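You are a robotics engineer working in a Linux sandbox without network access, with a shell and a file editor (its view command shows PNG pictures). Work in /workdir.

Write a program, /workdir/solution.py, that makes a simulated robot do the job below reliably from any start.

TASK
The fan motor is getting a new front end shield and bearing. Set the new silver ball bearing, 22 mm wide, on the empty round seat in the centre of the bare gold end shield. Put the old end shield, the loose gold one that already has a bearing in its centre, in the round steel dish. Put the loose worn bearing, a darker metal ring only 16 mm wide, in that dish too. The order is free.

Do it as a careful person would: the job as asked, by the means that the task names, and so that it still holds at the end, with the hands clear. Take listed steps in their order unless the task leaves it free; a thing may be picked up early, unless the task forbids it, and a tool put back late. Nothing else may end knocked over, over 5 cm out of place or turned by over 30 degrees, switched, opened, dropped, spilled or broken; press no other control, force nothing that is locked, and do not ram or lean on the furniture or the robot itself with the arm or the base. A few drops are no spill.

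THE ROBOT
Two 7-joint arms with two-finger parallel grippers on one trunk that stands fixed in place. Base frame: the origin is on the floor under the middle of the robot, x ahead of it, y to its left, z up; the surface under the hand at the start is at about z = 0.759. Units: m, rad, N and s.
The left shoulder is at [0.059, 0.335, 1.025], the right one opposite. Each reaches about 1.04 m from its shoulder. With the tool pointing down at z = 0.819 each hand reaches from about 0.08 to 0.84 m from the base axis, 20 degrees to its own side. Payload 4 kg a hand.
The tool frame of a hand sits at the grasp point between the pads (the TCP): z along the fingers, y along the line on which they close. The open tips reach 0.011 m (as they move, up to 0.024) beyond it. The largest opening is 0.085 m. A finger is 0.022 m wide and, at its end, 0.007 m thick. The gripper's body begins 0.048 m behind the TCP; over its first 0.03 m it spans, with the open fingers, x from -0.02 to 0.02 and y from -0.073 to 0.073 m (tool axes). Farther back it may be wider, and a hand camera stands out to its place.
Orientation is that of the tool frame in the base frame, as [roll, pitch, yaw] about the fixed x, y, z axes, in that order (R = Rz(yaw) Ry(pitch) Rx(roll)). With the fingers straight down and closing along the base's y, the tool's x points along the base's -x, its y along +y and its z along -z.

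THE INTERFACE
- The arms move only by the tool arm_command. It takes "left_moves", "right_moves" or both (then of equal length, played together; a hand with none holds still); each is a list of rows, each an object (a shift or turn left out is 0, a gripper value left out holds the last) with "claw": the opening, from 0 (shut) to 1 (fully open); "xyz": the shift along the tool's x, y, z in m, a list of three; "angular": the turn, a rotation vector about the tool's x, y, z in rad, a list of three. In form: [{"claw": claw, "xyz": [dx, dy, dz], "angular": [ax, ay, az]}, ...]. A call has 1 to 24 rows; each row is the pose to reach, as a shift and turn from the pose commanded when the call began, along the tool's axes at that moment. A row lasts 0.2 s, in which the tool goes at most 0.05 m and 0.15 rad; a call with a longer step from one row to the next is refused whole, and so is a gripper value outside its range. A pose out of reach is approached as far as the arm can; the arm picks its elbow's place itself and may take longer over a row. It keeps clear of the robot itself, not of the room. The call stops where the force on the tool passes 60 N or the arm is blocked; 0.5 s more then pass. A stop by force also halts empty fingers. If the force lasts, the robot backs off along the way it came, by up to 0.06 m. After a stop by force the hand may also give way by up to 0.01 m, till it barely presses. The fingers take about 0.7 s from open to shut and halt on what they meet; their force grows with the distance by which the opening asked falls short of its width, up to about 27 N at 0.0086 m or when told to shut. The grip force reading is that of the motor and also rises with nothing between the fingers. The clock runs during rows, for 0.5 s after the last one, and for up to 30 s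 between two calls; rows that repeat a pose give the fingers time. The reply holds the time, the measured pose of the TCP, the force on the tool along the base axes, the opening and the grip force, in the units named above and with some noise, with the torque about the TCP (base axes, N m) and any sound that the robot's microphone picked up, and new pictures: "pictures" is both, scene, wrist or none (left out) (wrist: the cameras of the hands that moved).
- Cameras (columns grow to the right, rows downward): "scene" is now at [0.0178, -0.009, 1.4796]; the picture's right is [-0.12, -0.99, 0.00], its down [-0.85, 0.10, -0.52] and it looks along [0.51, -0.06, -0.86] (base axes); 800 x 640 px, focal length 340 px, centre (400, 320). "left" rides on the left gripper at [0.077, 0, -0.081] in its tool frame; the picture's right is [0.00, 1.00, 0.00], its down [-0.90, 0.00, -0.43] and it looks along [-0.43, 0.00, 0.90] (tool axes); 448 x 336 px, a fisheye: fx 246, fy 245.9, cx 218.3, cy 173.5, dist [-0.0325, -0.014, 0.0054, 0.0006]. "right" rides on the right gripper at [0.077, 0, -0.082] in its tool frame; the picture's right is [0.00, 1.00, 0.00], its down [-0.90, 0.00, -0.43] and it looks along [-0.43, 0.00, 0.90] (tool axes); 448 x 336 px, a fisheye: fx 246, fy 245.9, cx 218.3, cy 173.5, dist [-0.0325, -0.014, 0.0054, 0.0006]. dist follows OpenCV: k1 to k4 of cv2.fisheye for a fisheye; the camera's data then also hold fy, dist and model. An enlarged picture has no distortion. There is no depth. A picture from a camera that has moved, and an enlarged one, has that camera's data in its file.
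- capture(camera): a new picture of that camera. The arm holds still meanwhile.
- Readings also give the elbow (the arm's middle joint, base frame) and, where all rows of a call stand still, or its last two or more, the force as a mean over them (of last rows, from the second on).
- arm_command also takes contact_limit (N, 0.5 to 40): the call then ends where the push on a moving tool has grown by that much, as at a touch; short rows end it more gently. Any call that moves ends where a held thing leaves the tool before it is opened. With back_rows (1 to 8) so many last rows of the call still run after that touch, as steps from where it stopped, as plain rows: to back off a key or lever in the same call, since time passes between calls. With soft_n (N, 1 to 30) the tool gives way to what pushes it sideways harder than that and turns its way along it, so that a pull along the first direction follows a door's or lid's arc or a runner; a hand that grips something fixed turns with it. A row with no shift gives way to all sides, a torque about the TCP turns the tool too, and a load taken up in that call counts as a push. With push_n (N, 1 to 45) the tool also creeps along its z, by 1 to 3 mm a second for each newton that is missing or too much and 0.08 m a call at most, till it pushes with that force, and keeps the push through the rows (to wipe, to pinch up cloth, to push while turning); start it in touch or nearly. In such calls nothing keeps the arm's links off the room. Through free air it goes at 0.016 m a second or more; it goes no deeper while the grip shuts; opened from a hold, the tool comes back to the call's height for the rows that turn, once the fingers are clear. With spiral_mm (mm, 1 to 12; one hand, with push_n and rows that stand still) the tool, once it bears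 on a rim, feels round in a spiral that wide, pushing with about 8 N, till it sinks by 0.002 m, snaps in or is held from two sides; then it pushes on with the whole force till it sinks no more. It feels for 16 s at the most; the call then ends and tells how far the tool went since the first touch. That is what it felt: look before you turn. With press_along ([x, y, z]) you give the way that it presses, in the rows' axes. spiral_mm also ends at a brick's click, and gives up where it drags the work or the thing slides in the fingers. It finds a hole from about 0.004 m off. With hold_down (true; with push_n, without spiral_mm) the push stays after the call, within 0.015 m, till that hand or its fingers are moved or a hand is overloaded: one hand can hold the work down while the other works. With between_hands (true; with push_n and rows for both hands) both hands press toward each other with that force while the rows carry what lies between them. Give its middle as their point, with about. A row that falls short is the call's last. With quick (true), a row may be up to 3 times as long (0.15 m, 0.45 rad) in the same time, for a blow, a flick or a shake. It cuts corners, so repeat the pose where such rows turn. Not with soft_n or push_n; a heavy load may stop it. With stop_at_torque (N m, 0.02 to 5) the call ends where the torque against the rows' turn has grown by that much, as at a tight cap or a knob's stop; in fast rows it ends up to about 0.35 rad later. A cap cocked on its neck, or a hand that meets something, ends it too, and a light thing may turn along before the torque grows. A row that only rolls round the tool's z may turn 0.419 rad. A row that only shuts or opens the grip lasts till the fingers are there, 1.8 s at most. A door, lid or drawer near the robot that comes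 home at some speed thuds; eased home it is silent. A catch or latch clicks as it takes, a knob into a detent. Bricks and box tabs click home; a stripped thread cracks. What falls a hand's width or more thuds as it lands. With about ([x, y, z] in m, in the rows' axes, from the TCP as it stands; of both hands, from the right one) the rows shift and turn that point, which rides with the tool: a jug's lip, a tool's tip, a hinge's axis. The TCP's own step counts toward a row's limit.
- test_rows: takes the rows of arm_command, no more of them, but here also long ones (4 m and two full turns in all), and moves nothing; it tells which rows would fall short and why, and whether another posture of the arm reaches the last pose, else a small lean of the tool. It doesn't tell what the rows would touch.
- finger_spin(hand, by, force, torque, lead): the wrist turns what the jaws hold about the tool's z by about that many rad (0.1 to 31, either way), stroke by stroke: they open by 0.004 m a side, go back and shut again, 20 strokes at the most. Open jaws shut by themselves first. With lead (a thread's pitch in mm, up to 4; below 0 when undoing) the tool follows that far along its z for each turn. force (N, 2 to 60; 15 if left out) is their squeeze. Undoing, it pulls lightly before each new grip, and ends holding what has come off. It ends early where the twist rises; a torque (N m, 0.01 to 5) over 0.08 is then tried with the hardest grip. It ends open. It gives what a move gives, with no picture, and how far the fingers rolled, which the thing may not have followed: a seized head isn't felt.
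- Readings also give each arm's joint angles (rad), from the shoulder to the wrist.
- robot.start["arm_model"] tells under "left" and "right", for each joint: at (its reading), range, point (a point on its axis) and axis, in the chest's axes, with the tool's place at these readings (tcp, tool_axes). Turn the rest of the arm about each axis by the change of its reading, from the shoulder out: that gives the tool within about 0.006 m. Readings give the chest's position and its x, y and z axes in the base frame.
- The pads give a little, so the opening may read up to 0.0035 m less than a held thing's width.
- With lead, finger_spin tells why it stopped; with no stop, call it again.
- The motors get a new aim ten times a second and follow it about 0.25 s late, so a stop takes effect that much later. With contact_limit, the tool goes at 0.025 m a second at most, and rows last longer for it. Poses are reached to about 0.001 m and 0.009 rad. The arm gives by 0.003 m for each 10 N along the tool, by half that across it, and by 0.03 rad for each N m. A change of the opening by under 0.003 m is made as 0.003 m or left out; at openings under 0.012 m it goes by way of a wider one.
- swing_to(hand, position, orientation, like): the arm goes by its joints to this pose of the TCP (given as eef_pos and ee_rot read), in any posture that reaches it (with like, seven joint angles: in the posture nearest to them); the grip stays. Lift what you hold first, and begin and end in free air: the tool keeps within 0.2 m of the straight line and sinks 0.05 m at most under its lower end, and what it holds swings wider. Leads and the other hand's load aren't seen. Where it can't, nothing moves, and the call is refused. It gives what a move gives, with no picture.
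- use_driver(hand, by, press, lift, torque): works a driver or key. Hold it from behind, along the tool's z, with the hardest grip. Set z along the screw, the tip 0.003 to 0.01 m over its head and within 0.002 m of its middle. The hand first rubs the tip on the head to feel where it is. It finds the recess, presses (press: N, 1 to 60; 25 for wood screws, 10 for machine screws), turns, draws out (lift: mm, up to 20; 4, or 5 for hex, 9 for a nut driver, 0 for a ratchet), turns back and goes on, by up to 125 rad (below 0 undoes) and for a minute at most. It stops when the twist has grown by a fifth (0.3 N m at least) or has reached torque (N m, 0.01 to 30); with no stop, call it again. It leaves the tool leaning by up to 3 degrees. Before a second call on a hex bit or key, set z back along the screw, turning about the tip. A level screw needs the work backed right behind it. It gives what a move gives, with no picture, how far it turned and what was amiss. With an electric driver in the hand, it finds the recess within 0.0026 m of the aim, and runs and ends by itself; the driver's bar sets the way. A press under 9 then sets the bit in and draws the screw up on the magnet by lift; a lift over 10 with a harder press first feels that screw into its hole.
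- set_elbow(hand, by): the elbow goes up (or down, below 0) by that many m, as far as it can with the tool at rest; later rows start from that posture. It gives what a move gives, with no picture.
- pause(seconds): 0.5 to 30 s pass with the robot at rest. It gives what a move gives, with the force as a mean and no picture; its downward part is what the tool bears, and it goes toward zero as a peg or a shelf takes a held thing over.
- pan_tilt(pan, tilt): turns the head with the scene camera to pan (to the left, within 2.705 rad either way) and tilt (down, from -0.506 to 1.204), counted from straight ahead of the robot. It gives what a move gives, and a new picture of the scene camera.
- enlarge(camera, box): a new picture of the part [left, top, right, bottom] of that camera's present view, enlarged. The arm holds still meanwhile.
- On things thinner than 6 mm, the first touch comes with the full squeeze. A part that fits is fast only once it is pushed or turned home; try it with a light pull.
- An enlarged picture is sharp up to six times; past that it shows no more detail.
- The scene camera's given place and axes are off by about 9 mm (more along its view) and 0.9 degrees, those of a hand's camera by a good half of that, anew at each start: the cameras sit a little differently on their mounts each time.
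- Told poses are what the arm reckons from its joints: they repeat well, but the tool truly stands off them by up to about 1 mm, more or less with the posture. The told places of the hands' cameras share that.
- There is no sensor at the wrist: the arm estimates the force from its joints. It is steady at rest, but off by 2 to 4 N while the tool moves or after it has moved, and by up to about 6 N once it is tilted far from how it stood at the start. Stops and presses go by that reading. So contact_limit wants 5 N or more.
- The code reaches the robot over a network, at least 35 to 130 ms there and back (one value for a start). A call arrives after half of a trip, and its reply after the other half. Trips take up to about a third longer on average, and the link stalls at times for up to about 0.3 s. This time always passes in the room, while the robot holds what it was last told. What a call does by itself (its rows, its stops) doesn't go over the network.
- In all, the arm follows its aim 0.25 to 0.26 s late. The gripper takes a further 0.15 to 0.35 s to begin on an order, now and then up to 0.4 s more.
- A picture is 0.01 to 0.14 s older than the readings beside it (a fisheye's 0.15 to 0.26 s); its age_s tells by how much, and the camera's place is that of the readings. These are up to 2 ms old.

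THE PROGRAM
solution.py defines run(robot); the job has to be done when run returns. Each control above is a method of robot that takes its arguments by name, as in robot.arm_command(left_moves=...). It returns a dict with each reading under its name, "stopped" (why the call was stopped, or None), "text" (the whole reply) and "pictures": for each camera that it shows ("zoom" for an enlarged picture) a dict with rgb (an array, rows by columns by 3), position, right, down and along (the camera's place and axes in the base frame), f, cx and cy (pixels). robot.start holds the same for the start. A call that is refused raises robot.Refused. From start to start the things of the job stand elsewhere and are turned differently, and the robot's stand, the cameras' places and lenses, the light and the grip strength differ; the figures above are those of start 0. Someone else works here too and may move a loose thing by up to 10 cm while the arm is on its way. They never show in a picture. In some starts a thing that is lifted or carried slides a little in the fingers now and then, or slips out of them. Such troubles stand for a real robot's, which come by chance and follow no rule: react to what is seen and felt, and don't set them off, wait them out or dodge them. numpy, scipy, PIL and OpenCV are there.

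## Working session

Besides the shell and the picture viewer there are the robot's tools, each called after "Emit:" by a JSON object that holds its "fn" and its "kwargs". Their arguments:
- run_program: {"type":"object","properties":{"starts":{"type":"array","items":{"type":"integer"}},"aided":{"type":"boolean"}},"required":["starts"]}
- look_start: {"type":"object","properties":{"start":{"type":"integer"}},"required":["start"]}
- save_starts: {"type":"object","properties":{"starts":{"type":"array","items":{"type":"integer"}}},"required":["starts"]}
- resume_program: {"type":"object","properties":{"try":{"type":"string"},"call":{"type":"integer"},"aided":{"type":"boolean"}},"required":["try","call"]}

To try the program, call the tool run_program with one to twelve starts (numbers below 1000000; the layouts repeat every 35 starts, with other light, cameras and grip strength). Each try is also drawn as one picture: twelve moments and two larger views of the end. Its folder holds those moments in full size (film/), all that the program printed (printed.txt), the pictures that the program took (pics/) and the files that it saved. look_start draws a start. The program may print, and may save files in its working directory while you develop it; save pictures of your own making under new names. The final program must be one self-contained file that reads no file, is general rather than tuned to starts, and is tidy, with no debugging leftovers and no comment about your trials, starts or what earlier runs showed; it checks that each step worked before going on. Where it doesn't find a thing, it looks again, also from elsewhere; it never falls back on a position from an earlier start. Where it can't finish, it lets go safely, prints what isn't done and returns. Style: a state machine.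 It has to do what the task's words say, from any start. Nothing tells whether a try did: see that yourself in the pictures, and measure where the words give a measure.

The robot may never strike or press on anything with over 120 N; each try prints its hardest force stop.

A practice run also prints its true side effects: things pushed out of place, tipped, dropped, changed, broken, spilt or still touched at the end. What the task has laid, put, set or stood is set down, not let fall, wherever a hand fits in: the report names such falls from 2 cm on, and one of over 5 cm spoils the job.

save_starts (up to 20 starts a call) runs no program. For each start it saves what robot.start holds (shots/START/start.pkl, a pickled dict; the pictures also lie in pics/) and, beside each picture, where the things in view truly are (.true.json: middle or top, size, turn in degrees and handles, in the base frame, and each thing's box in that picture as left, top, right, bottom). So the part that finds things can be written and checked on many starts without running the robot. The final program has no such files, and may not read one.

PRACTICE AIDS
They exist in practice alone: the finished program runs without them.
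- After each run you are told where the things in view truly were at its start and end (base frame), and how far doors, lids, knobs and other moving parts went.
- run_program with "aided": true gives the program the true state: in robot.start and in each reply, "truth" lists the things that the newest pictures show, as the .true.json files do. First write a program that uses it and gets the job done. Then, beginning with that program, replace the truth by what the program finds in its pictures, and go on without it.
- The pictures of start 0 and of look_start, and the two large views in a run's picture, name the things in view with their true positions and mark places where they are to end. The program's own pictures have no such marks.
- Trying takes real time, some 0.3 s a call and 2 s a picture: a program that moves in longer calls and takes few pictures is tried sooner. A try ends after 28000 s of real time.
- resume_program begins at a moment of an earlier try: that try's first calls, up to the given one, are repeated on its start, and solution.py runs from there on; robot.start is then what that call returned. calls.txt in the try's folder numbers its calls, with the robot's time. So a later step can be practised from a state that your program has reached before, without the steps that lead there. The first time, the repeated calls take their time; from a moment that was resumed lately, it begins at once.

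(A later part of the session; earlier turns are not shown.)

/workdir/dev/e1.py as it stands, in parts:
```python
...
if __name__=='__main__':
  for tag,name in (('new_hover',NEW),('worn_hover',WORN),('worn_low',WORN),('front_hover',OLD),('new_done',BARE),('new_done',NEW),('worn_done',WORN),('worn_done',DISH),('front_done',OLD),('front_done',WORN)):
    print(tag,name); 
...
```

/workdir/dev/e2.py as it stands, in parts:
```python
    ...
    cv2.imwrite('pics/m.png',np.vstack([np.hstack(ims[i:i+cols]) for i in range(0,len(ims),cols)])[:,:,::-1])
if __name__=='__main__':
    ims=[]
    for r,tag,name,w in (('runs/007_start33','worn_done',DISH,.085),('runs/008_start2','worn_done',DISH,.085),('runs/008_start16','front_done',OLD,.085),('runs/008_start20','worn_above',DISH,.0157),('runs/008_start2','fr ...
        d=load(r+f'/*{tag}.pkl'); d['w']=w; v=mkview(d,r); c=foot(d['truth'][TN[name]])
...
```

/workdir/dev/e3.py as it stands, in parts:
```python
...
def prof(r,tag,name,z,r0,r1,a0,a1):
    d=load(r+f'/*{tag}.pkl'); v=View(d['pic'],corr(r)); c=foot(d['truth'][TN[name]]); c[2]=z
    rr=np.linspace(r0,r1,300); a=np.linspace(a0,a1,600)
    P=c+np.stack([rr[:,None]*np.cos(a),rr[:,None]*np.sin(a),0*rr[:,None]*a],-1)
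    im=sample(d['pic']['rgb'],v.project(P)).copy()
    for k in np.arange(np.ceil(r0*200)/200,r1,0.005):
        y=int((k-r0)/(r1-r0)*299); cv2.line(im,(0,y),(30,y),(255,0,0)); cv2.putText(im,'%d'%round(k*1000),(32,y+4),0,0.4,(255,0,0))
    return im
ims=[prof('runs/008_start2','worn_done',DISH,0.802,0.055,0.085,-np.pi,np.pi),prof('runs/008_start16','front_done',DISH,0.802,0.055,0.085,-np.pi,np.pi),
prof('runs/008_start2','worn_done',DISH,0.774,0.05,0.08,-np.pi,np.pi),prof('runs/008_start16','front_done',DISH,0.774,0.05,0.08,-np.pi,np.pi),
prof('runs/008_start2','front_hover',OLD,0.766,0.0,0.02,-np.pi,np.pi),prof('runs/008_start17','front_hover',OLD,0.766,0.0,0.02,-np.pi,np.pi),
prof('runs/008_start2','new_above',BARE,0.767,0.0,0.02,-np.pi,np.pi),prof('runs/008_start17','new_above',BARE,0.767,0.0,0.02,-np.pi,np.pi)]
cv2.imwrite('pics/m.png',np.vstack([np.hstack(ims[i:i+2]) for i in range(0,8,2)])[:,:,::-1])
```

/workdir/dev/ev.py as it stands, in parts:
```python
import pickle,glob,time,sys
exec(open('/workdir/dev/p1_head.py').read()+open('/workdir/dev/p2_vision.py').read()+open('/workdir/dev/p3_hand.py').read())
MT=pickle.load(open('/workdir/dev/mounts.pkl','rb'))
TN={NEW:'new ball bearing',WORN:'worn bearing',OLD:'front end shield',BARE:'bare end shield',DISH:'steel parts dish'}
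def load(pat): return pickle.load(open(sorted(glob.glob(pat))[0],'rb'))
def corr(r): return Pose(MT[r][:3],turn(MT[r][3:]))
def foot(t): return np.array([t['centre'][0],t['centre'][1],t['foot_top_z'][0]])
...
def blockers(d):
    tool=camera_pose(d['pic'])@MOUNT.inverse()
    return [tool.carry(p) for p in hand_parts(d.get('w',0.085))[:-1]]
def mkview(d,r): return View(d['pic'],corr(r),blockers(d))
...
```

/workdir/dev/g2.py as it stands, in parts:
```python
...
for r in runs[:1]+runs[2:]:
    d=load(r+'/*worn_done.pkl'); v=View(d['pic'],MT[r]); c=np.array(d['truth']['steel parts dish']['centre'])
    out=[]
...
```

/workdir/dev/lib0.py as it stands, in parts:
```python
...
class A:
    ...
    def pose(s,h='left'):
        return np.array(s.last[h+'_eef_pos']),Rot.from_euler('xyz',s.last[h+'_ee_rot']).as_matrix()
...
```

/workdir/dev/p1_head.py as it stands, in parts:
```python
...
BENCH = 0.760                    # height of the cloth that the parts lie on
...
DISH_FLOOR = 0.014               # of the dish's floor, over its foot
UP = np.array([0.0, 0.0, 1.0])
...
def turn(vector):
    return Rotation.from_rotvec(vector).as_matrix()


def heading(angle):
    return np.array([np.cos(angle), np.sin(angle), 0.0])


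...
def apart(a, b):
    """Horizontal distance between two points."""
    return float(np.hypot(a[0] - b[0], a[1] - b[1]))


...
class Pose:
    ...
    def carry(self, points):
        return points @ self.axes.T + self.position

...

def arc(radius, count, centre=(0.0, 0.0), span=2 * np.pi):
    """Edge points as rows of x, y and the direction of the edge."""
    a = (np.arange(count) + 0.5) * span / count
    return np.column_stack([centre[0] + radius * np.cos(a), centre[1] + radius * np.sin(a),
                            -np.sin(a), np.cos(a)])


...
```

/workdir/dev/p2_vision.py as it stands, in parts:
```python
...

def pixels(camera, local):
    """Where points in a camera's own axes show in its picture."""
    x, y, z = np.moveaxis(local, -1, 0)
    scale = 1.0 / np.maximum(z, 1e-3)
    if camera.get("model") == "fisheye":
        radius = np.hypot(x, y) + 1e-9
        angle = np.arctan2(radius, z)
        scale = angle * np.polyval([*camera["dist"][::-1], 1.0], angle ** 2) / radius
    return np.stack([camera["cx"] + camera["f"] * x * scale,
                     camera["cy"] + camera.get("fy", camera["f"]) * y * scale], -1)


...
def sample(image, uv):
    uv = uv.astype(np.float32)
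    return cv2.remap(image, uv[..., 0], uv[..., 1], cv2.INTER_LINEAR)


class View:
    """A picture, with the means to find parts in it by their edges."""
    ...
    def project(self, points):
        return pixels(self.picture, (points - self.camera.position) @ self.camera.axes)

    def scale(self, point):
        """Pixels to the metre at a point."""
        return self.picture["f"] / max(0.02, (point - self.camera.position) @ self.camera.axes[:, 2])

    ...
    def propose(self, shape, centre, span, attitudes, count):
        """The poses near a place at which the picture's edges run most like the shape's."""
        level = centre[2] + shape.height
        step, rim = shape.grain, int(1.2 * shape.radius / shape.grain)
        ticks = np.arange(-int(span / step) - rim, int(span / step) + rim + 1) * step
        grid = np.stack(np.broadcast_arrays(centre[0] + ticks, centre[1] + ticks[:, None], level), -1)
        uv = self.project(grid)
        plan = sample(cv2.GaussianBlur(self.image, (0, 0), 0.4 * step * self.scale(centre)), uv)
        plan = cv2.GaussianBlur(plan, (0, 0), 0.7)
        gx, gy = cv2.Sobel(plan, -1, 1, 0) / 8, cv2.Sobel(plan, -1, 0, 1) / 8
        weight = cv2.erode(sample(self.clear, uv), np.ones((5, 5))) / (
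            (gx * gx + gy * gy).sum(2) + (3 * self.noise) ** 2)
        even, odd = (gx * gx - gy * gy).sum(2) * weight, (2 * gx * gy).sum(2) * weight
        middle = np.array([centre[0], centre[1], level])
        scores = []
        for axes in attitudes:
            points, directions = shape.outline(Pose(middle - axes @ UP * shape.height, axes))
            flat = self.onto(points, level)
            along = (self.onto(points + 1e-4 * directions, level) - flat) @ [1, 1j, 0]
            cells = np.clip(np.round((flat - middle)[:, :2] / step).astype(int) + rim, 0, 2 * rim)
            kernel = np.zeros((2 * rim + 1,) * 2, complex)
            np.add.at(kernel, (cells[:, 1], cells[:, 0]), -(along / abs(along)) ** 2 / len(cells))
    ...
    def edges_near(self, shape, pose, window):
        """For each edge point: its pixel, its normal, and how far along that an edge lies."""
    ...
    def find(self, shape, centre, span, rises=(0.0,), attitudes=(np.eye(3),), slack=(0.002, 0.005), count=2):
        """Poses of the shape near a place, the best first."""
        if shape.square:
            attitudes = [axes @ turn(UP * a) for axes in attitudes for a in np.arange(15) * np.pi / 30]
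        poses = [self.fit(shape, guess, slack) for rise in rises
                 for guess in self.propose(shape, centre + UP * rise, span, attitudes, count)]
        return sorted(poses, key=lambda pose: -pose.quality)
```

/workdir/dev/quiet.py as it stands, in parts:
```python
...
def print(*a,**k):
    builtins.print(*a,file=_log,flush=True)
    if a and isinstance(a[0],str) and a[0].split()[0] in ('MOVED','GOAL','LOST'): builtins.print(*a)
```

View /workdir/pics/m.png

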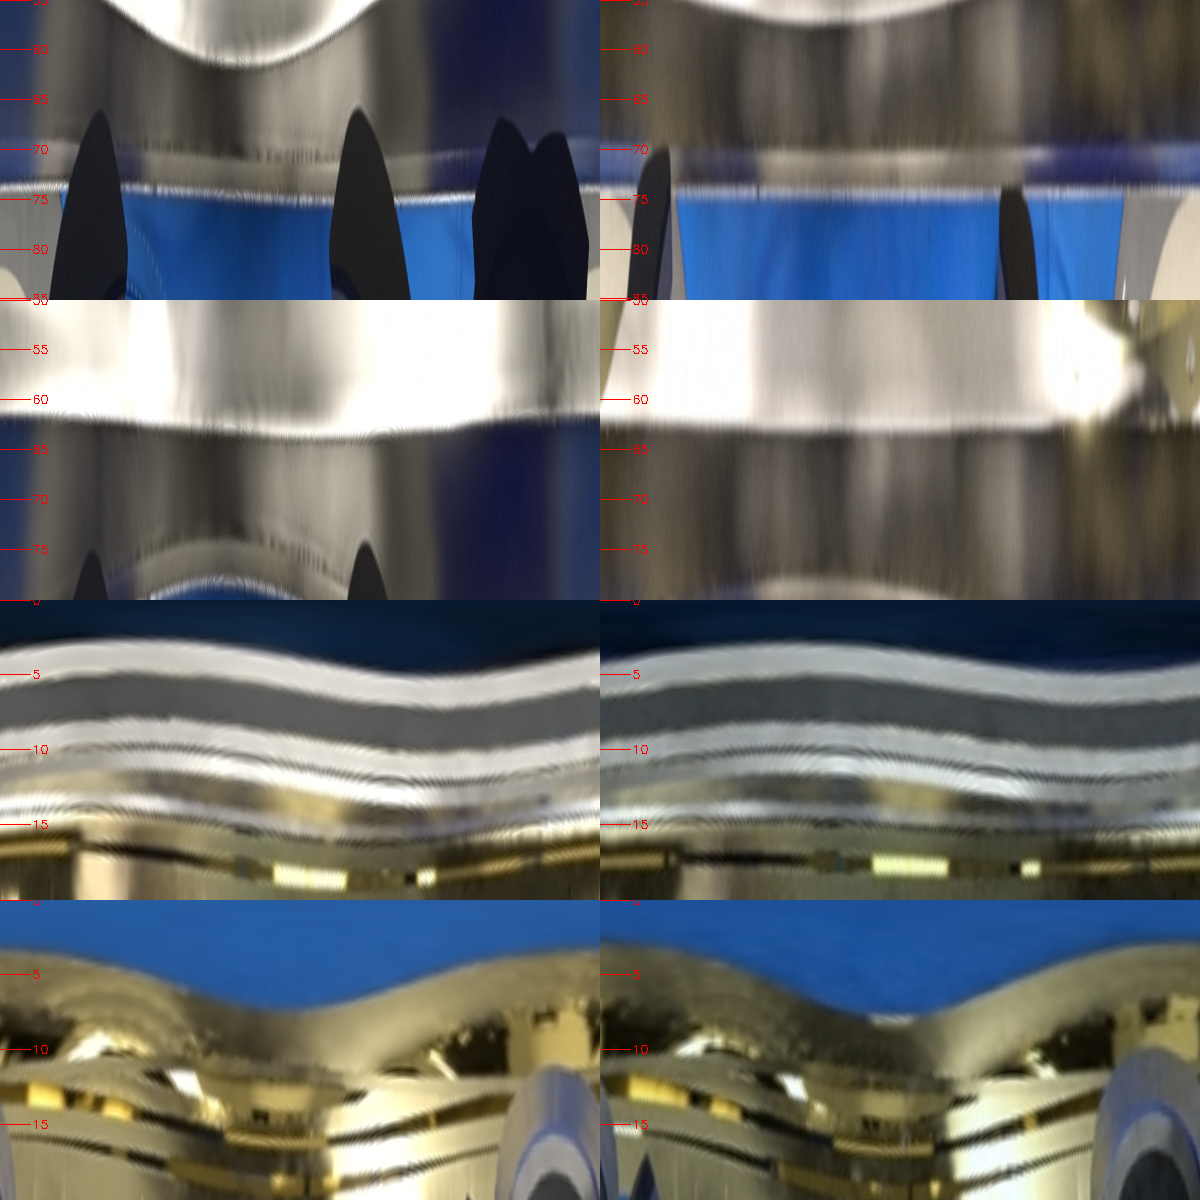

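```bash
cd /workdir; python3 - <<'E'
import re
s=open('dev/p1_head.py').read()
a=s.index('def arc('); 
s=s[:a]+'''def arc(radius, height, count, centre=(0.0, 0.0), span=2 * np.pi):
    """Points on an edge, each with the edge's direction."""
    angles = (np.arange(count) + 0.5) * span / count
    return np.array([[[*centre, height] + radius * heading(a), heading(a + np.pi / 2)] for a in angles])


def rings(height, *radii, count=40):
    return np.vstack([arc(radius, height, count) for radius in radii])


def flange(height):
    """The rounded square rim of an end shield, and its four screw holes."""
    half, corner, hole = 0.0362, 0.015, 0.0279
    side = [[[half, s / 1000, height], [0.0, 1.0, 0.0]] for s in (-20, -17, -14, -11, 11, 14, 17, 20)]
    quarter = np.vstack([side, arc(corner, height, 12, (half - corner,) * 2, np.pi / 2),
                         arc(0.00185, height, 12, (hole, hole))])
    return np.vstack([quarter @ turn(UP * k * np.pi / 2) for k in range(4)])


@dataclass(frozen=True, eq=False)
class Shape:
    edges: np.ndarray
    height: float
    radius: float
    grain: float                 # the size of the detail by which it is searched for
    square: bool = False

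    def outline(self, pose):
        """Edge points and their directions in the base frame."""
        return pose.carry(self.edges[:, 0]), self.edges[:, 1] @ pose.axes.T

    def top(self, pose):
        return pose.carry(UP * self.height)


NEW, WORN, OLD, BARE, DISH = "new bearing", "worn bearing", "old end shield", "bare end shield", "dish"
SHIELD = Shape(flange(0.024), 0.024, 0.046, 0.0008, square=True)
SHAPES = {
    NEW: Shape(rings(0.007, 0.00392, 0.0058, 0.00911, 0.01065), 0.007, 0.011, 0.0004),
    WORN: Shape(rings(0.006, 0.00395, 0.00795), 0.006, 0.008, 0.0004),
    OLD: SHIELD,
    BARE: SHIELD,
    DISH: Shape(np.vstack([rings(0.042, 0.0743, count=120), rings(DISH_FLOOR, 0.0627, count=60)]),
                0.042, 0.076, 0.0018),
}
'''
open('dev/p1_head.py','w').write(s)
s=open('dev/p2_vision.py').read()
a=s.index('        plan = sample(cv2.Gauss'); b=s.index('        middle = np.array')
s=s[:a]+'''        plan = sample(cv2.GaussianBlur(self.image, (0, 0), 0.3 * step * self.scale(centre)), uv)
        gx, gy = cv2.Sobel(plan, -1, 1, 0), cv2.Sobel(plan, -1, 0, 1)
        lines = cv2.Canny(gx.astype(np.int16), gy.astype(np.int16), CA, CB, L2gradient=True) / np.float32(255)
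        weight = lines * cv2.erode(sample(self.clear, uv), np.ones((5, 5))) / ((gx * gx + gy * gy).sum(2) + 1)
        even, odd = (2.5 * cv2.GaussianBlur(part.sum(2) * weight, (0, 0), 1.0)
                     for part in (gx * gx - gy * gy, 2 * gx * gy))
'''+s[b:]
s=s.replace('def pixels','CA,CB=15,40\ndef pixels')
open('dev/p2_vision.py','w').write(s)
E
cat > dev/e4.py <<'E'
from ev import *
import ev
def test(tag,name,span,w=0.085,cal=True,count=3,rises=(0,),slack=(0.003,0.005),hand=True,tol=0.006):
    out=[];t0=time.time()
    for r in MT:
        fs=sorted(glob.glob(r+f'/*{tag}.pkl'))
        if not fs: continue
        d=pickle.load(open(fs[-1],'rb')); d['w']=w
        if TN[name] not in d['truth']: continue
        v=View(d['pic'],corr(r) if cal else None,blockers(d) if hand else ()); t=d['truth'][TN[name]]; c=foot(t)
        uv=v.project(c)
        if not (0<uv[0]<v.image.shape[1] and 0<uv[1]<v.image.shape[0]): continue
        ps=v.find(SHAPES[name],c+[0.3*span,0.3*span,0],span,rises=rises,slack=slack,count=count)
        ok=[p for p in ps if apart(p.position,c)<tol]; bad=[p for p in ps if apart(p.position,c)>=tol]
        out.append('%s:%s/%s'%(r[-2:].strip('t'),'%.2f(%.1f)'%(ok[0].quality,1000*apart(ok[0].position,c)) if ok else 'MISS','%.2f'%bad[0].quality if bad else '-'))
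    print(tag,name[:4],' '.join(out),'t%.2f'%((time.time()-t0)/max(1,len(out))))
if __name__=='__main__':
    for a in (('new_hover',NEW,0.03,0.036),('worn_hover',WORN,0.03,0.03),('front_hover',OLD,0.03),('new_above',BARE,0.03,0.022),('new_done',BARE,0.03),('new_done',NEW,0.03),('worn_done',WORN,0.07),('worn_done',DISH,0.05),('worn_above',DISH,0.05,0.016),('front_above',DISH,0.05,0.07),('front_done',OLD,0.03),('front_done',WORN,0.07)): test(*a)
    for tag in ('over_z0','over_z1'):
        for n in SHAPES: test(tag,n,0.12,count=4)
    for tag in ('scene_z0','scene_z1'):
        for n in SHAPES: test(tag,n,0.25,cal=False,hand=False,count=5,tol=0.045,slack=(0.01,0.005))
E
python3 dev/e4.py
```

```text
new_hover new  33:1.00(0.6)/0.23 15:1.00(0.4)/0.22 16:1.00(0.4)/0.26 17:1.00(0.8)/0.29 2:1.00(0.7)/0.24 20:1.00(0.6)/0.26 27:1.00(0.3)/0.20 31:1.00(0.6)/0.21 7:1.00(0.8)/- t0.05
worn_hover worn 33:0.96(0.6)/- 15:1.00(0.8)/- 16:0.95(0.2)/- 17:0.96(1.0)/- 2:0.95(1.2)/- 20:0.94(0.8)/- 27:0.94(0.6)/- 31:0.97(0.2)/- 7:0.94(0.8)/- t0.06
front_hover old  33:0.89(0.9)/0.19 15:0.87(0.7)/0.22 16:0.97(0.6)/0.20 17:0.85(0.8)/0.20 2:0.88(1.1)/0.25 20:0.95(0.4)/0.20 27:0.91(0.8)/0.26 31:0.91(0.4)/0.19 7:0.95(1.4)/0.21 t0.20
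new_above bare 33:0.83(0.5)/0.21 15:0.76(0.4)/0.23 16:0.86(0.5)/0.20 17:0.76(0.9)/0.25 2:0.77(0.7)/0.27 20:0.83(0.5)/0.25 27:0.81(0.6)/0.23 31:0.75(0.3)/0.21 7:0.84(1.2)/0.22 t0.20
new_done bare 33:0.81(1.0)/0.23 15:0.82(0.6)/0.36 16:0.88(0.9)/0.17 17:0.84(0.6)/0.28 2:0.84(0.7)/0.29 20:0.80(0.3)/0.28 27:0.81(0.9)/0.27 31:0.87(0.3)/0.21 7:0.87(0.6)/0.26 t0.20
new_done new  33:0.99(1.0)/0.21 15:0.99(0.8)/0.23 16:0.99(1.1)/0.21 17:0.99(0.6)/0.21 2:0.99(0.7)/0.21 20:0.99(0.4)/0.17 27:0.99(0.9)/0.21 31:0.99(0.4)/0.18 7:1.00(0.7)/0.19 t0.06
worn_done worn 33:0.72(0.8)/0.24 16:0.57(0.3)/0.30 17:0.68(1.0)/0.30 2:0.66(1.1)/0.34 20:0.64(0.7)/0.38 27:0.79(1.8)/0.35 31:0.57(1.4)/0.25 7:0.62(0.8)/0.24 t0.09
worn_done dish 33:0.77(1.4)/- 16:0.99(0.7)/- 17:0.85(0.7)/- 2:0.84(1.1)/- 20:0.80(1.4)/0.19 27:0.82(1.4)/0.14 31:0.93(1.2)/- 7:0.96(0.9)/- t0.05
worn_above dish 33:0.79(1.7)/- 15:MISS/0.40 16:0.84(0.8)/- 17:0.90(1.2)/- 2:0.91(1.4)/- 20:0.84(1.4)/- 27:0.89(1.5)/- 31:0.90(1.7)/0.15 7:0.85(0.9)/- t0.04
front_above dish 33:0.78(1.2)/0.25 15:0.72(0.8)/0.20 16:0.73(0.5)/0.19 17:0.81(1.9)/0.23 2:0.74(1.5)/0.24 20:0.75(1.1)/0.23 27:0.77(1.4)/0.25 31:0.70(1.5)/0.22 7:0.68(1.1)/0.18 t0.05
front_done old  33:0.58(0.8)/0.27 15:0.54(0.3)/0.30 16:0.50(0.2)/0.26 17:0.54(1.5)/0.30 2:0.56(0.8)/0.27 20:0.70(0.8)/0.25 27:0.62(1.0)/0.27 31:0.52(1.0)/0.24 7:0.50(1.3)/0.26 t0.17
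front_done worn 33:1.00(0.5)/0.45 15:0.95(0.6)/- 16:1.00(0.3)/0.40 17:0.99(1.8)/0.41 2:0.95(1.1)/0.40 20:0.95(0.4)/0.46 27:0.89(1.4)/0.39 31:1.00(1.1)/0.39 7:0.96(0.4)/0.44 t0.06
over_z0 new  15:0.91(0.6)/0.75 16:0.72(1.0)/0.62 20:0.40(5.8)/0.26 31:0.79(1.0)/0.66 t0.22
over_z0 worn 33:0.68(1.9)/0.54 15:0.71(0.2)/0.49 16:0.69(0.9)/0.42 17:0.85(2.9)/0.46 2:0.59(1.1)/0.45 20:0.64(1.1)/0.44 27:0.80(0.5)/0.46 31:0.61(0.7)/0.42 7:0.56(0.2)/0.42 t0.14
over_z0 old  33:0.96(1.2)/0.25 15:0.98(0.5)/0.26 16:0.95(0.5)/0.25 17:0.97(2.9)/0.22 2:0.97(1.5)/0.23 20:0.97(0.4)/0.23 27:0.95(0.5)/0.24 31:0.97(0.2)/0.27 7:0.96(1.0)/0.25 t0.31
over_z0 bare 33:0.96(1.8)/0.96 15:0.95(0.1)/0.98 16:0.81(0.3)/0.95 17:0.88(0.5)/0.97 2:0.98(1.1)/0.97 20:0.99(0.8)/0.97 27:0.99(0.3)/0.95 31:0.97(0.4)/0.97 7:0.75(1.4)/0.23 t0.33
over_z0 dish  t0.11
over_z1 new   t0.12
over_z1 worn  t0.13
over_z1 old   t0.15
over_z1 bare 33:0.95(1.8)/0.30 15:0.62(0.0)/0.27 16:0.96(0.4)/0.22 17:0.90(0.5)/0.29 2:0.66(1.2)/0.22 20:1.00(0.9)/0.16 27:1.00(0.3)/0.22 31:0.64(0.3)/0.28 7:0.86(1.3)/0.25 t0.31
over_z1 dish 33:0.72(2.0)/0.13 15:0.89(1.5)/0.20 16:0.52(2.0)/0.13 17:0.60(4.9)/0.14 2:0.79(2.7)/0.21 20:0.66(2.2)/0.15 27:0.69(1.6)/0.19 31:0.83(1.4)/0.17 7:0.52(0.8)/0.17 t0.05
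scene_z0 new  33:0.76(18.1)/0.72 15:0.79(9.9)/0.74 16:0.80(4.0)/0.77 17:0.79(8.1)/0.75 2:0.82(6.8)/0.77 20:0.75(7.9)/0.74 27:0.85(11.0)/0.77 31:0.77(13.5)/0.72 7:0.79(10.6)/0.75 t0.52
scene_z0 worn 33:0.56(19.0)/0.50 15:0.85(11.2)/0.51 16:0.81(5.4)/0.54 17:0.84(9.9)/0.55 2:0.66(5.8)/0.50 20:0.71(10.1)/0.54 27:0.85(9.4)/0.54 31:0.66(16.5)/0.49 7:0.76(9.9)/0.53 t0.41
scene_z0 old  33:0.49(20.5)/0.96 15:0.54(10.1)/0.90 16:0.66(5.4)/1.00 17:0.66(3.7)/0.96 2:0.66(4.6)/0.99 20:0.71(11.4)/0.98 27:0.56(19.2)/1.00 31:0.49(14.7)/0.90 7:0.65(8.0)/0.92 t1.35
scene_z0 bare 33:0.96(17.0)/0.49 15:0.90(11.2)/0.53 16:1.00(4.8)/0.66 17:0.96(2.9)/0.66 2:0.99(8.7)/0.66 27:1.00(10.9)/0.57 31:0.91(12.0)/0.49 7:0.92(8.7)/0.66 t1.33
scene_z0 dish  t0.26
scene_z1 new  33:MISS/0.71 15:0.74(6.9)/0.75 t0.52
scene_z1 worn 33:MISS/0.47 t0.60
scene_z1 old  33:0.55(20.3)/0.97 15:0.48(2.5)/0.88 2:0.70(5.1)/0.99 20:0.47(13.4)/0.95 27:0.55(16.6)/1.00 31:0.48(15.1)/0.91 t1.49
scene_z1 bare 33:0.97(17.0)/0.55 15:0.88(10.5)/0.48 16:1.00(4.3)/0.28 17:0.98(4.3)/0.39 2:0.99(7.7)/0.70 27:1.00(10.7)/0.56 31:0.91(11.8)/0.47 t1.49
scene_z1 dish 33:0.86(20.1)/0.34 15:0.73(6.7)/0.30 16:0.91(10.1)/0.33 17:0.82(5.6)/0.38 2:0.73(3.0)/0.33 20:0.83(9.1)/0.31 27:0.77(1.9)/0.32 31:0.81(9.3)/0.32 7:0.91(3.6)/0.27 t0.09
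```

```bash
cd /workdir; cat > dev/e5.py <<'E'
from ev import *
for r in MT:
    d=load(r+'/*front_hover.pkl'); v=mkview(d,r); c=foot(d['truth'][TN[OLD]])
    p=v.find(SHIELD,c,0.02,slack=(0.01,0.005))[0]; b=v.find(SHAPES[NEW],p.position,0.006,slack=(0.01,0.005))[0]
    s='%s old: z %.1f bearing %s q%.2f'%(r[-2:],(p.position[2]-0.76)*1000,np.round((b.position-p.position)*1000,1),b.quality)
    w=v.find(SHAPES[WORN],p.position,0.006,slack=(0.01,0.005)); s+=' wornq %.2f'%(w[0].quality if w else 0)
    d=load(r+'/*new_above.pkl'); d['w']=0.022; v=mkview(d,r); c=foot(d['truth'][TN[BARE]])
    for n in (NEW,WORN):
        b=v.find(SHAPES[n],c,0.006,slack=(0.01,0.005)); s+=' bare-%s q%.2f'%(n[:3],b[0].quality if b else 0)
    for tag,n,w in (('new_above',NEW,0.022),('worn_above',WORN,0.016),('front_above',OLD,0.07)):
        d=pickle.load(open(sorted(glob.glob(r+f'/*{tag}.pkl'))[-1],'rb')); d['w']=w; v=mkview(d,r); t=d['truth'][TN[n]]; c=foot(t)
        b=v.find(SHAPES[n],c,0.008,slack=(0.004,0.1))
        if b: s+=' | %s %s sl%.1f(%d) q%.2f'%(n[:3],np.round((b[0].position-c)*1000,1),np.degrees(b[0].slant),t['tilt'],b[0].quality)
    print(s)
for r in MT:
    d=load(r+'/*worn_done.pkl'); 
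    if TN[WORN] not in d['truth']: continue
    v=mkview(d,r); c=foot(d['truth'][TN[WORN]]); b=v.find(SHAPES[WORN],c,0.008,slack=(0.001,0.005))
    if b:
        uv,n,o,f,vis=v.edges_near(SHAPES[WORN],b[0],1.4); print(np.round((f&(abs(o)<0.9)).reshape(2,-1).mean(1),2),end=' ')
print()
ims=[]
for r in MT:
    d=load(r+'/00_scene.pkl'); v=View(d['pic']); F=d['truth'][TN[OLD]]['centre']
    xs=np.arange(0.35,1.05,0.0025); ys=np.arange(-0.6,0.6,0.0025)
    g=np.stack(np.broadcast_arrays(xs[:,None],ys,BENCH),-1); uv=v.project(g); plan=sample(v.image,uv)
    wall=(plan[...,1]<0.3*plan[...,2]); share=wall[(xs>0.65)&(xs<0.9)].mean(0)>0.6
    l=ys[share&(ys>0)].min(); rr=ys[share&(ys<0)].max()
    print(r[-2:],'left %.3f right %.3f'%(l-F[1],rr-F[1]),np.round(plan[160,np.searchsorted(ys,l)+10]),np.round(plan[160,np.searchsorted(ys,rr)-10]),np.round(plan[140,np.searchsorted(ys,F[1]-0.08)]),'noise %.2f'%v.noise)
    mag=sample(np.hypot(v.gx,v.gy).max(2),uv)
    if len(ims)<6: ims+= [plan.astype(np.uint8)[::-1,::-1],cv2.cvtColor(((mag>6)*255).astype(np.uint8),cv2.COLOR_GRAY2RGB)[::-1,::-1]]
cv2.imwrite('pics/m.png',np.vstack([np.hstack(ims[i:i+2]) for i in range(0,6,2)])[:,:,::-1])
E
python3 dev/e5.py; grep -h -A1 "== worn" runs/00[78]*/log.txt | grep -o "left go \[[^]]*\]\| q \[[^]]*\]" | paste - - | head -12; python3 -c "
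import json;d=json.load(open('/workdir/shots/2/pics/'+sorted(f for f in __import__('os').listdir('/workdir/shots/2/pics') if 'scene.true' in f)[0]))
for t in (d if isinstance(d,list) else d['things']): print(t['name'],t.get('centre',t.get('top')),t.get('size'))"
```

```text
33 old: z -0.6 bearing [-0.3  0.2 -1.3] q0.99 wornq 0.50 bare-new q0.31 bare-wor q0.35 | new [ 0.5  1.7 -0.8] sl1.1(0) q0.91 | wor [ 0.2  0.8 -0.8] sl0.2(1) q0.71 | old [ 0.7  1.  -0.3] sl0.6(0) q0.68
15 old: z -0.4 bearing [-0.3  0.2 -1.1] q0.98 wornq 0.36 bare-new q0.31 bare-wor q0.36 | new [-0.6  0.6 -0.6] sl0.6(0) q0.94 | wor [-0.7  0.1 -0. ] sl0.9(180) q0.99 | old [-0.2  0.1  0.7] sl1.3(0) q0.62
16 old: z -0.8 bearing [-0.5  0.4 -2.4] q0.88 wornq 0.36 bare-new q0.33 bare-wor q0.30 | new [-0.6  0.8  0.2] sl1.8(2) q0.90 | wor [ 0.1 -0.2  1.6] sl0.6(4) q0.54 | old [ 1.4 -0.4  0.4] sl1.9(0) q0.25
17 old: z -0.6 bearing [-0.4  0.3 -1.8] q0.97 wornq 0.50 bare-new q0.31 bare-wor q0.21 | new [ 0.4  0.4 -0.5] sl1.1(1) q0.90 | wor [1.6 0.2 0.7] sl0.3(0) q0.72 | old [1.4 0.2 1.2] sl5.1(0) q0.58
t2 old: z -0.5 bearing [-0.3  0.2 -1.6] q0.99 wornq 0.50 bare-new q0.27 bare-wor q0.30 | new [0.1 0.6 0.1] sl0.7(1) q0.92 | wor [ 0.9  1.3 -1.3] sl0.6(0) q0.62 | old [1.4 0.  1. ] sl0.9(0) q0.69
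20 old: z -0.7 bearing [-0.4  0.3 -3. ] q0.85 wornq 0.50 bare-new q0.34 bare-wor q0.28 | new [-0.9 -0.1 -0.6] sl1.2(0) q0.85 | wor [ 0.2 -0.3  0.6] sl0.4(1) q0.61 | old [-0.5 -0.5  0.3] sl0.3(1) q0.72
27 old: z 0.1 bearing [-0.4  0.2 -2.1] q0.97 wornq 0.50 bare-new q0.35 bare-wor q0.29 | new [ 0.5  0.8 -0.1] sl0.5(0) q0.94 | wor [ 1.1  0.1 -0.6] sl0.6(0) q0.66 | old [ 1.1  0.8 -0.3] sl1.6(0) q0.65
31 old: z 0.1 bearing [-0.5  0.4 -2.1] q0.93 wornq 0.50 bare-new q0.30 bare-wor q0.26 | new [ 0.2 -0.1 -0.1] sl0.2(0) q0.90 | wor [ 0.9 -0.1  0.8] sl0.2(1) q0.74 | old [ 1.1 -0.8  1.3] sl3.7(1) q0.58
t7 old: z -0.8 bearing [-0.5  0.4 -2.5] q0.84 wornq 0.38 bare-new q0.25 bare-wor q0.28 | new [-0.5  1.1 -1. ] sl0.4(0) q0.92 | wor [-0.2  0.5  0. ] sl0.5(1) q0.56 | old [0.1 0.9 0.1] sl0.7(0) q0.66
[0.45 1.  ] left go [0.7632 0.1006 0.8667]	 q [ 0.2  0.8 -0.1  1.4  0.2  0.3 -0.2]
left go [ 0.7325 -0.179   0.8667]	 q [ 0.6  1.1 -0.2  0.8  0.2  0.6 -0.1]
left go [ 0.7285 -0.185   0.8667]	 q [ 0.6  1.1 -0.1  0.8  0.2  0.6 -0.1]
left go [0.719  0.1937 0.8667]	 q [ 0.2  0.7 -0.1  1.6  0.1  0.2 -0.1]
left go [0.8099 0.2014 0.8667]	 q [ 0.2  0.9 -0.   1.3  0.   0.4 -0. ]
left go [0.8149 0.1965 0.8667]	 q [ 0.2  0.9 -0.   1.3  0.   0.4 -0. ]
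left go [0.7051 0.1572 0.8667]	 q [ 0.2  0.7 -0.1  1.7  0.2  0.2 -0.1]
left go [0.7691 0.1441 0.8667]	 q [ 0.2  0.8 -0.1  1.4  0.2  0.3 -0.1]
left go [0.7152 0.1116 0.8667]	 q [ 0.3  0.7 -0.1  1.6  0.2  0.2 -0.1]
left go [0.8186 0.1441 0.8666]	 q [ 0.2  0.9 -0.1  1.2  0.1  0.4 -0.1]
left go [0.7039 0.2096 0.8667]	 q [ 0.1  0.7 -0.1  1.7  0.4  0.1 -0.3]
steel parts dish [0.631, -0.199, 0.781] [0.15, 0.146, 0.042]
front end shield [0.74, 0.051, 0.772] [0.071, 0.071, 0.024]
dish [0.631, -0.199, 0.774] [0.094, 0.094]
new ball bearing [0.575, 0.141, 0.763] [0.022, 0.022, 0.007]
bearing seat [0.592, 0.048, 0.767] [0.024, 0.024]
bare end shield [0.592, 0.048, 0.772] [0.071, 0.071, 0.024]
left front guard clip [0.748, 0.242, 0.838] None
motor cover [0.814, 0.186, 0.865] [0.099, 0.099, 0.134]Traceback (most recent call last):
  File "/workdir/dev/e5.py", line 16, in <module>
    d=load(r+'/*worn_done.pkl');
  File "/workdir/dev/ev.py", line 5, in load
    def load(pat): return pickle.load(open(sorted(glob.glob(pat))[0],'rb'))
                                           ~~~~~~~~~~~~~~~~~~~~~~^^^
IndexError: list index out of range
```

View /workdir/pics/m.png

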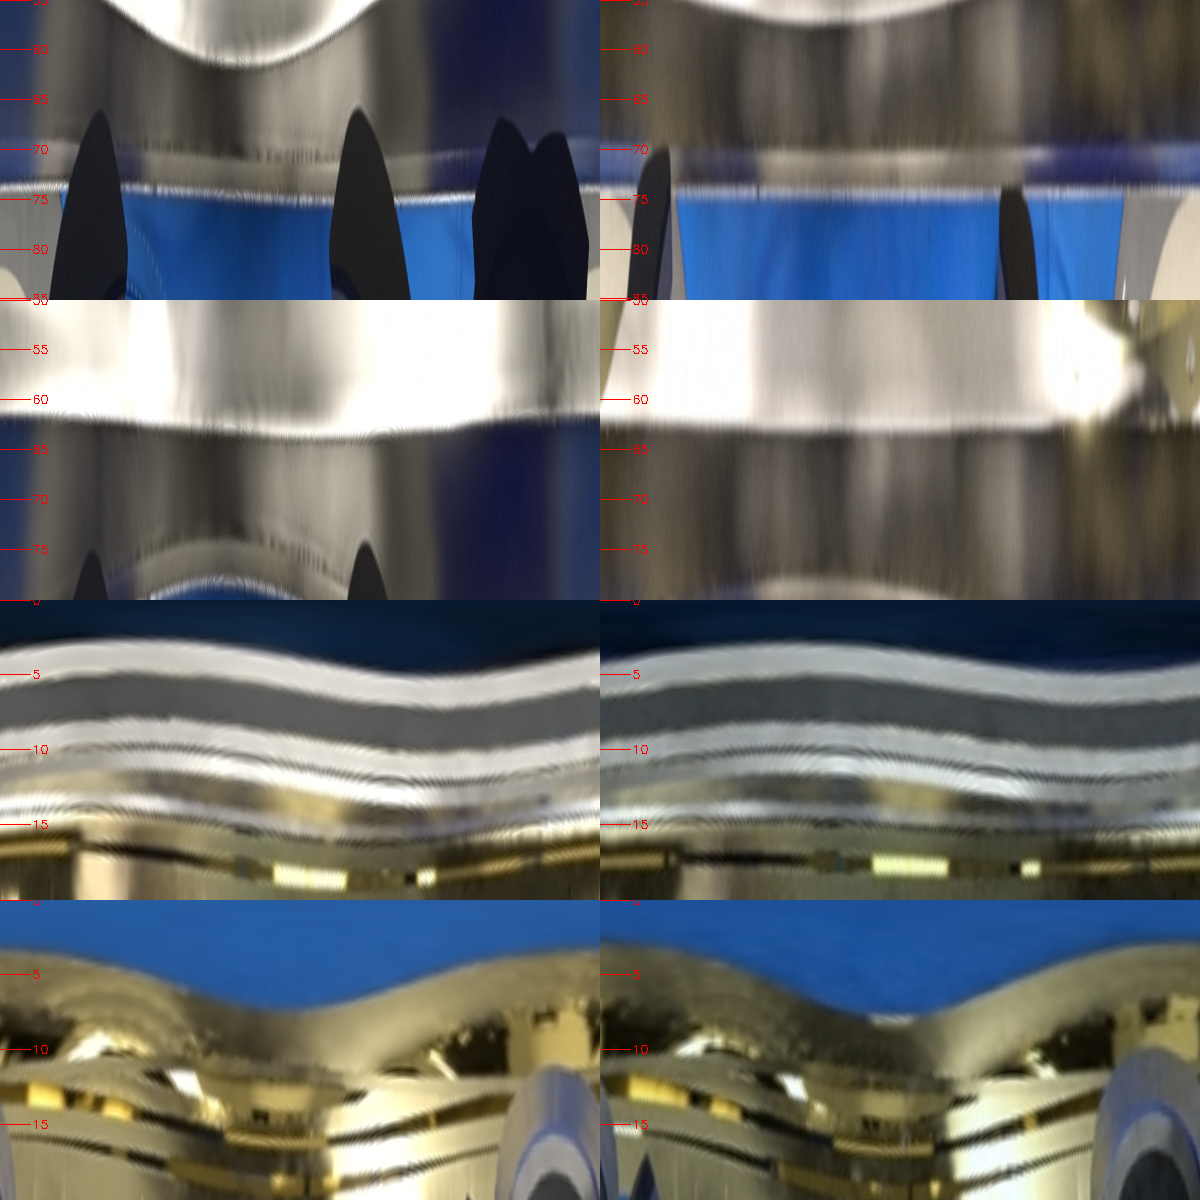

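```bash
cd /workdir; python3 - <<'E'
s=open('dev/e5.py').read()
i=s.index("for r in MT:\n    d=load(r+'/*worn_done")
s="from ev import *\n"+s[i:].replace("    d=load(r+'/*worn_done.pkl'); ","    if not glob.glob(r+'/*worn_done.pkl'): continue\n    d=load(r+'/*worn_done.pkl')")
open('dev/e5.py','w').write(s)
E
python3 dev/e5.py
```

```text
[0.45 1.  ] [0.48 0.72] [0.48 0.82] [0.57 0.7 ] [0.32 0.95] [0.57 0.95] [0.32 0.7 ] [0.3  0.92] Traceback (most recent call last):
  File "/workdir/dev/e5.py", line 16, in <module>
    l=ys[share&(ys>0)].min(); rr=ys[share&(ys<0)].max()
    return umr_minimum(a, axis, None, out, keepdims, initial, where)
ValueError: zero-size array to reduction operation minimum which has no identity
```

```bash
cd /workdir; cat > dev/e5.py <<'E'
from ev import *
ims=[]
for r in MT:
    d=load(r+'/00_scene.pkl'); v=View(d['pic']); F=d['truth'][TN[OLD]]['centre']
    xs=np.arange(0.35,1.05,0.0025); ys=np.arange(-0.6,0.6,0.0025)
    g=np.stack(np.broadcast_arrays(xs[:,None],ys,BENCH),-1); uv=v.project(g); plan=sample(v.image,uv)
    at=lambda dy:np.round(plan[160,np.searchsorted(ys,F[1]+dy)]).astype(int)
    print(r[-2:],at(0.36),at(-0.45),at(-0.2),at(0.28),'noise %.2f'%v.noise)
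    mag=sample(np.hypot(v.gx,v.gy).max(2),uv)
    if len(ims)<6: ims+= [plan.astype(np.uint8)[::-1,::-1],cv2.cvtColor(((mag>6)*255).astype(np.uint8),cv2.COLOR_GRAY2RGB)[::-1,::-1]]
cv2.imwrite('pics/m.png',np.vstack([np.hstack(ims[i:i+2]) for i in range(0,6,2)])[:,:,::-1])
E
python3 dev/e5.py
```

```text
33 [19 29 88] [  6  22 102] [126 123 125] [190 183 178] noise 0.67
15 [16 28 91] [  6  23 104] [36 42 69] [166 168 170] noise 0.77
16 [15 27 85] [  8  24 102] [ 32  86 174] [173 169 167] noise 0.89
17 [16 27 86] [  9  25 103] [112 110 117] [160 155 153] noise 0.60
t2 [19 31 94] [  7  24 106] [ 34  91 186] [182 180 180] noise 0.63
20 [18 31 94] [  8  25 109] [ 32  89 186] [177 174 178] noise 1.11
27 [20 32 96] [  7  24 107] [ 35  94 190] [188 182 180] noise 0.69
31 [36 40 72] [ 7 23 97] [12 19 50] [140 135 132] noise 0.69
t7 [15 26 77] [ 8 23 93] [ 32  81 158] [170 156 147] noise 1.43
```

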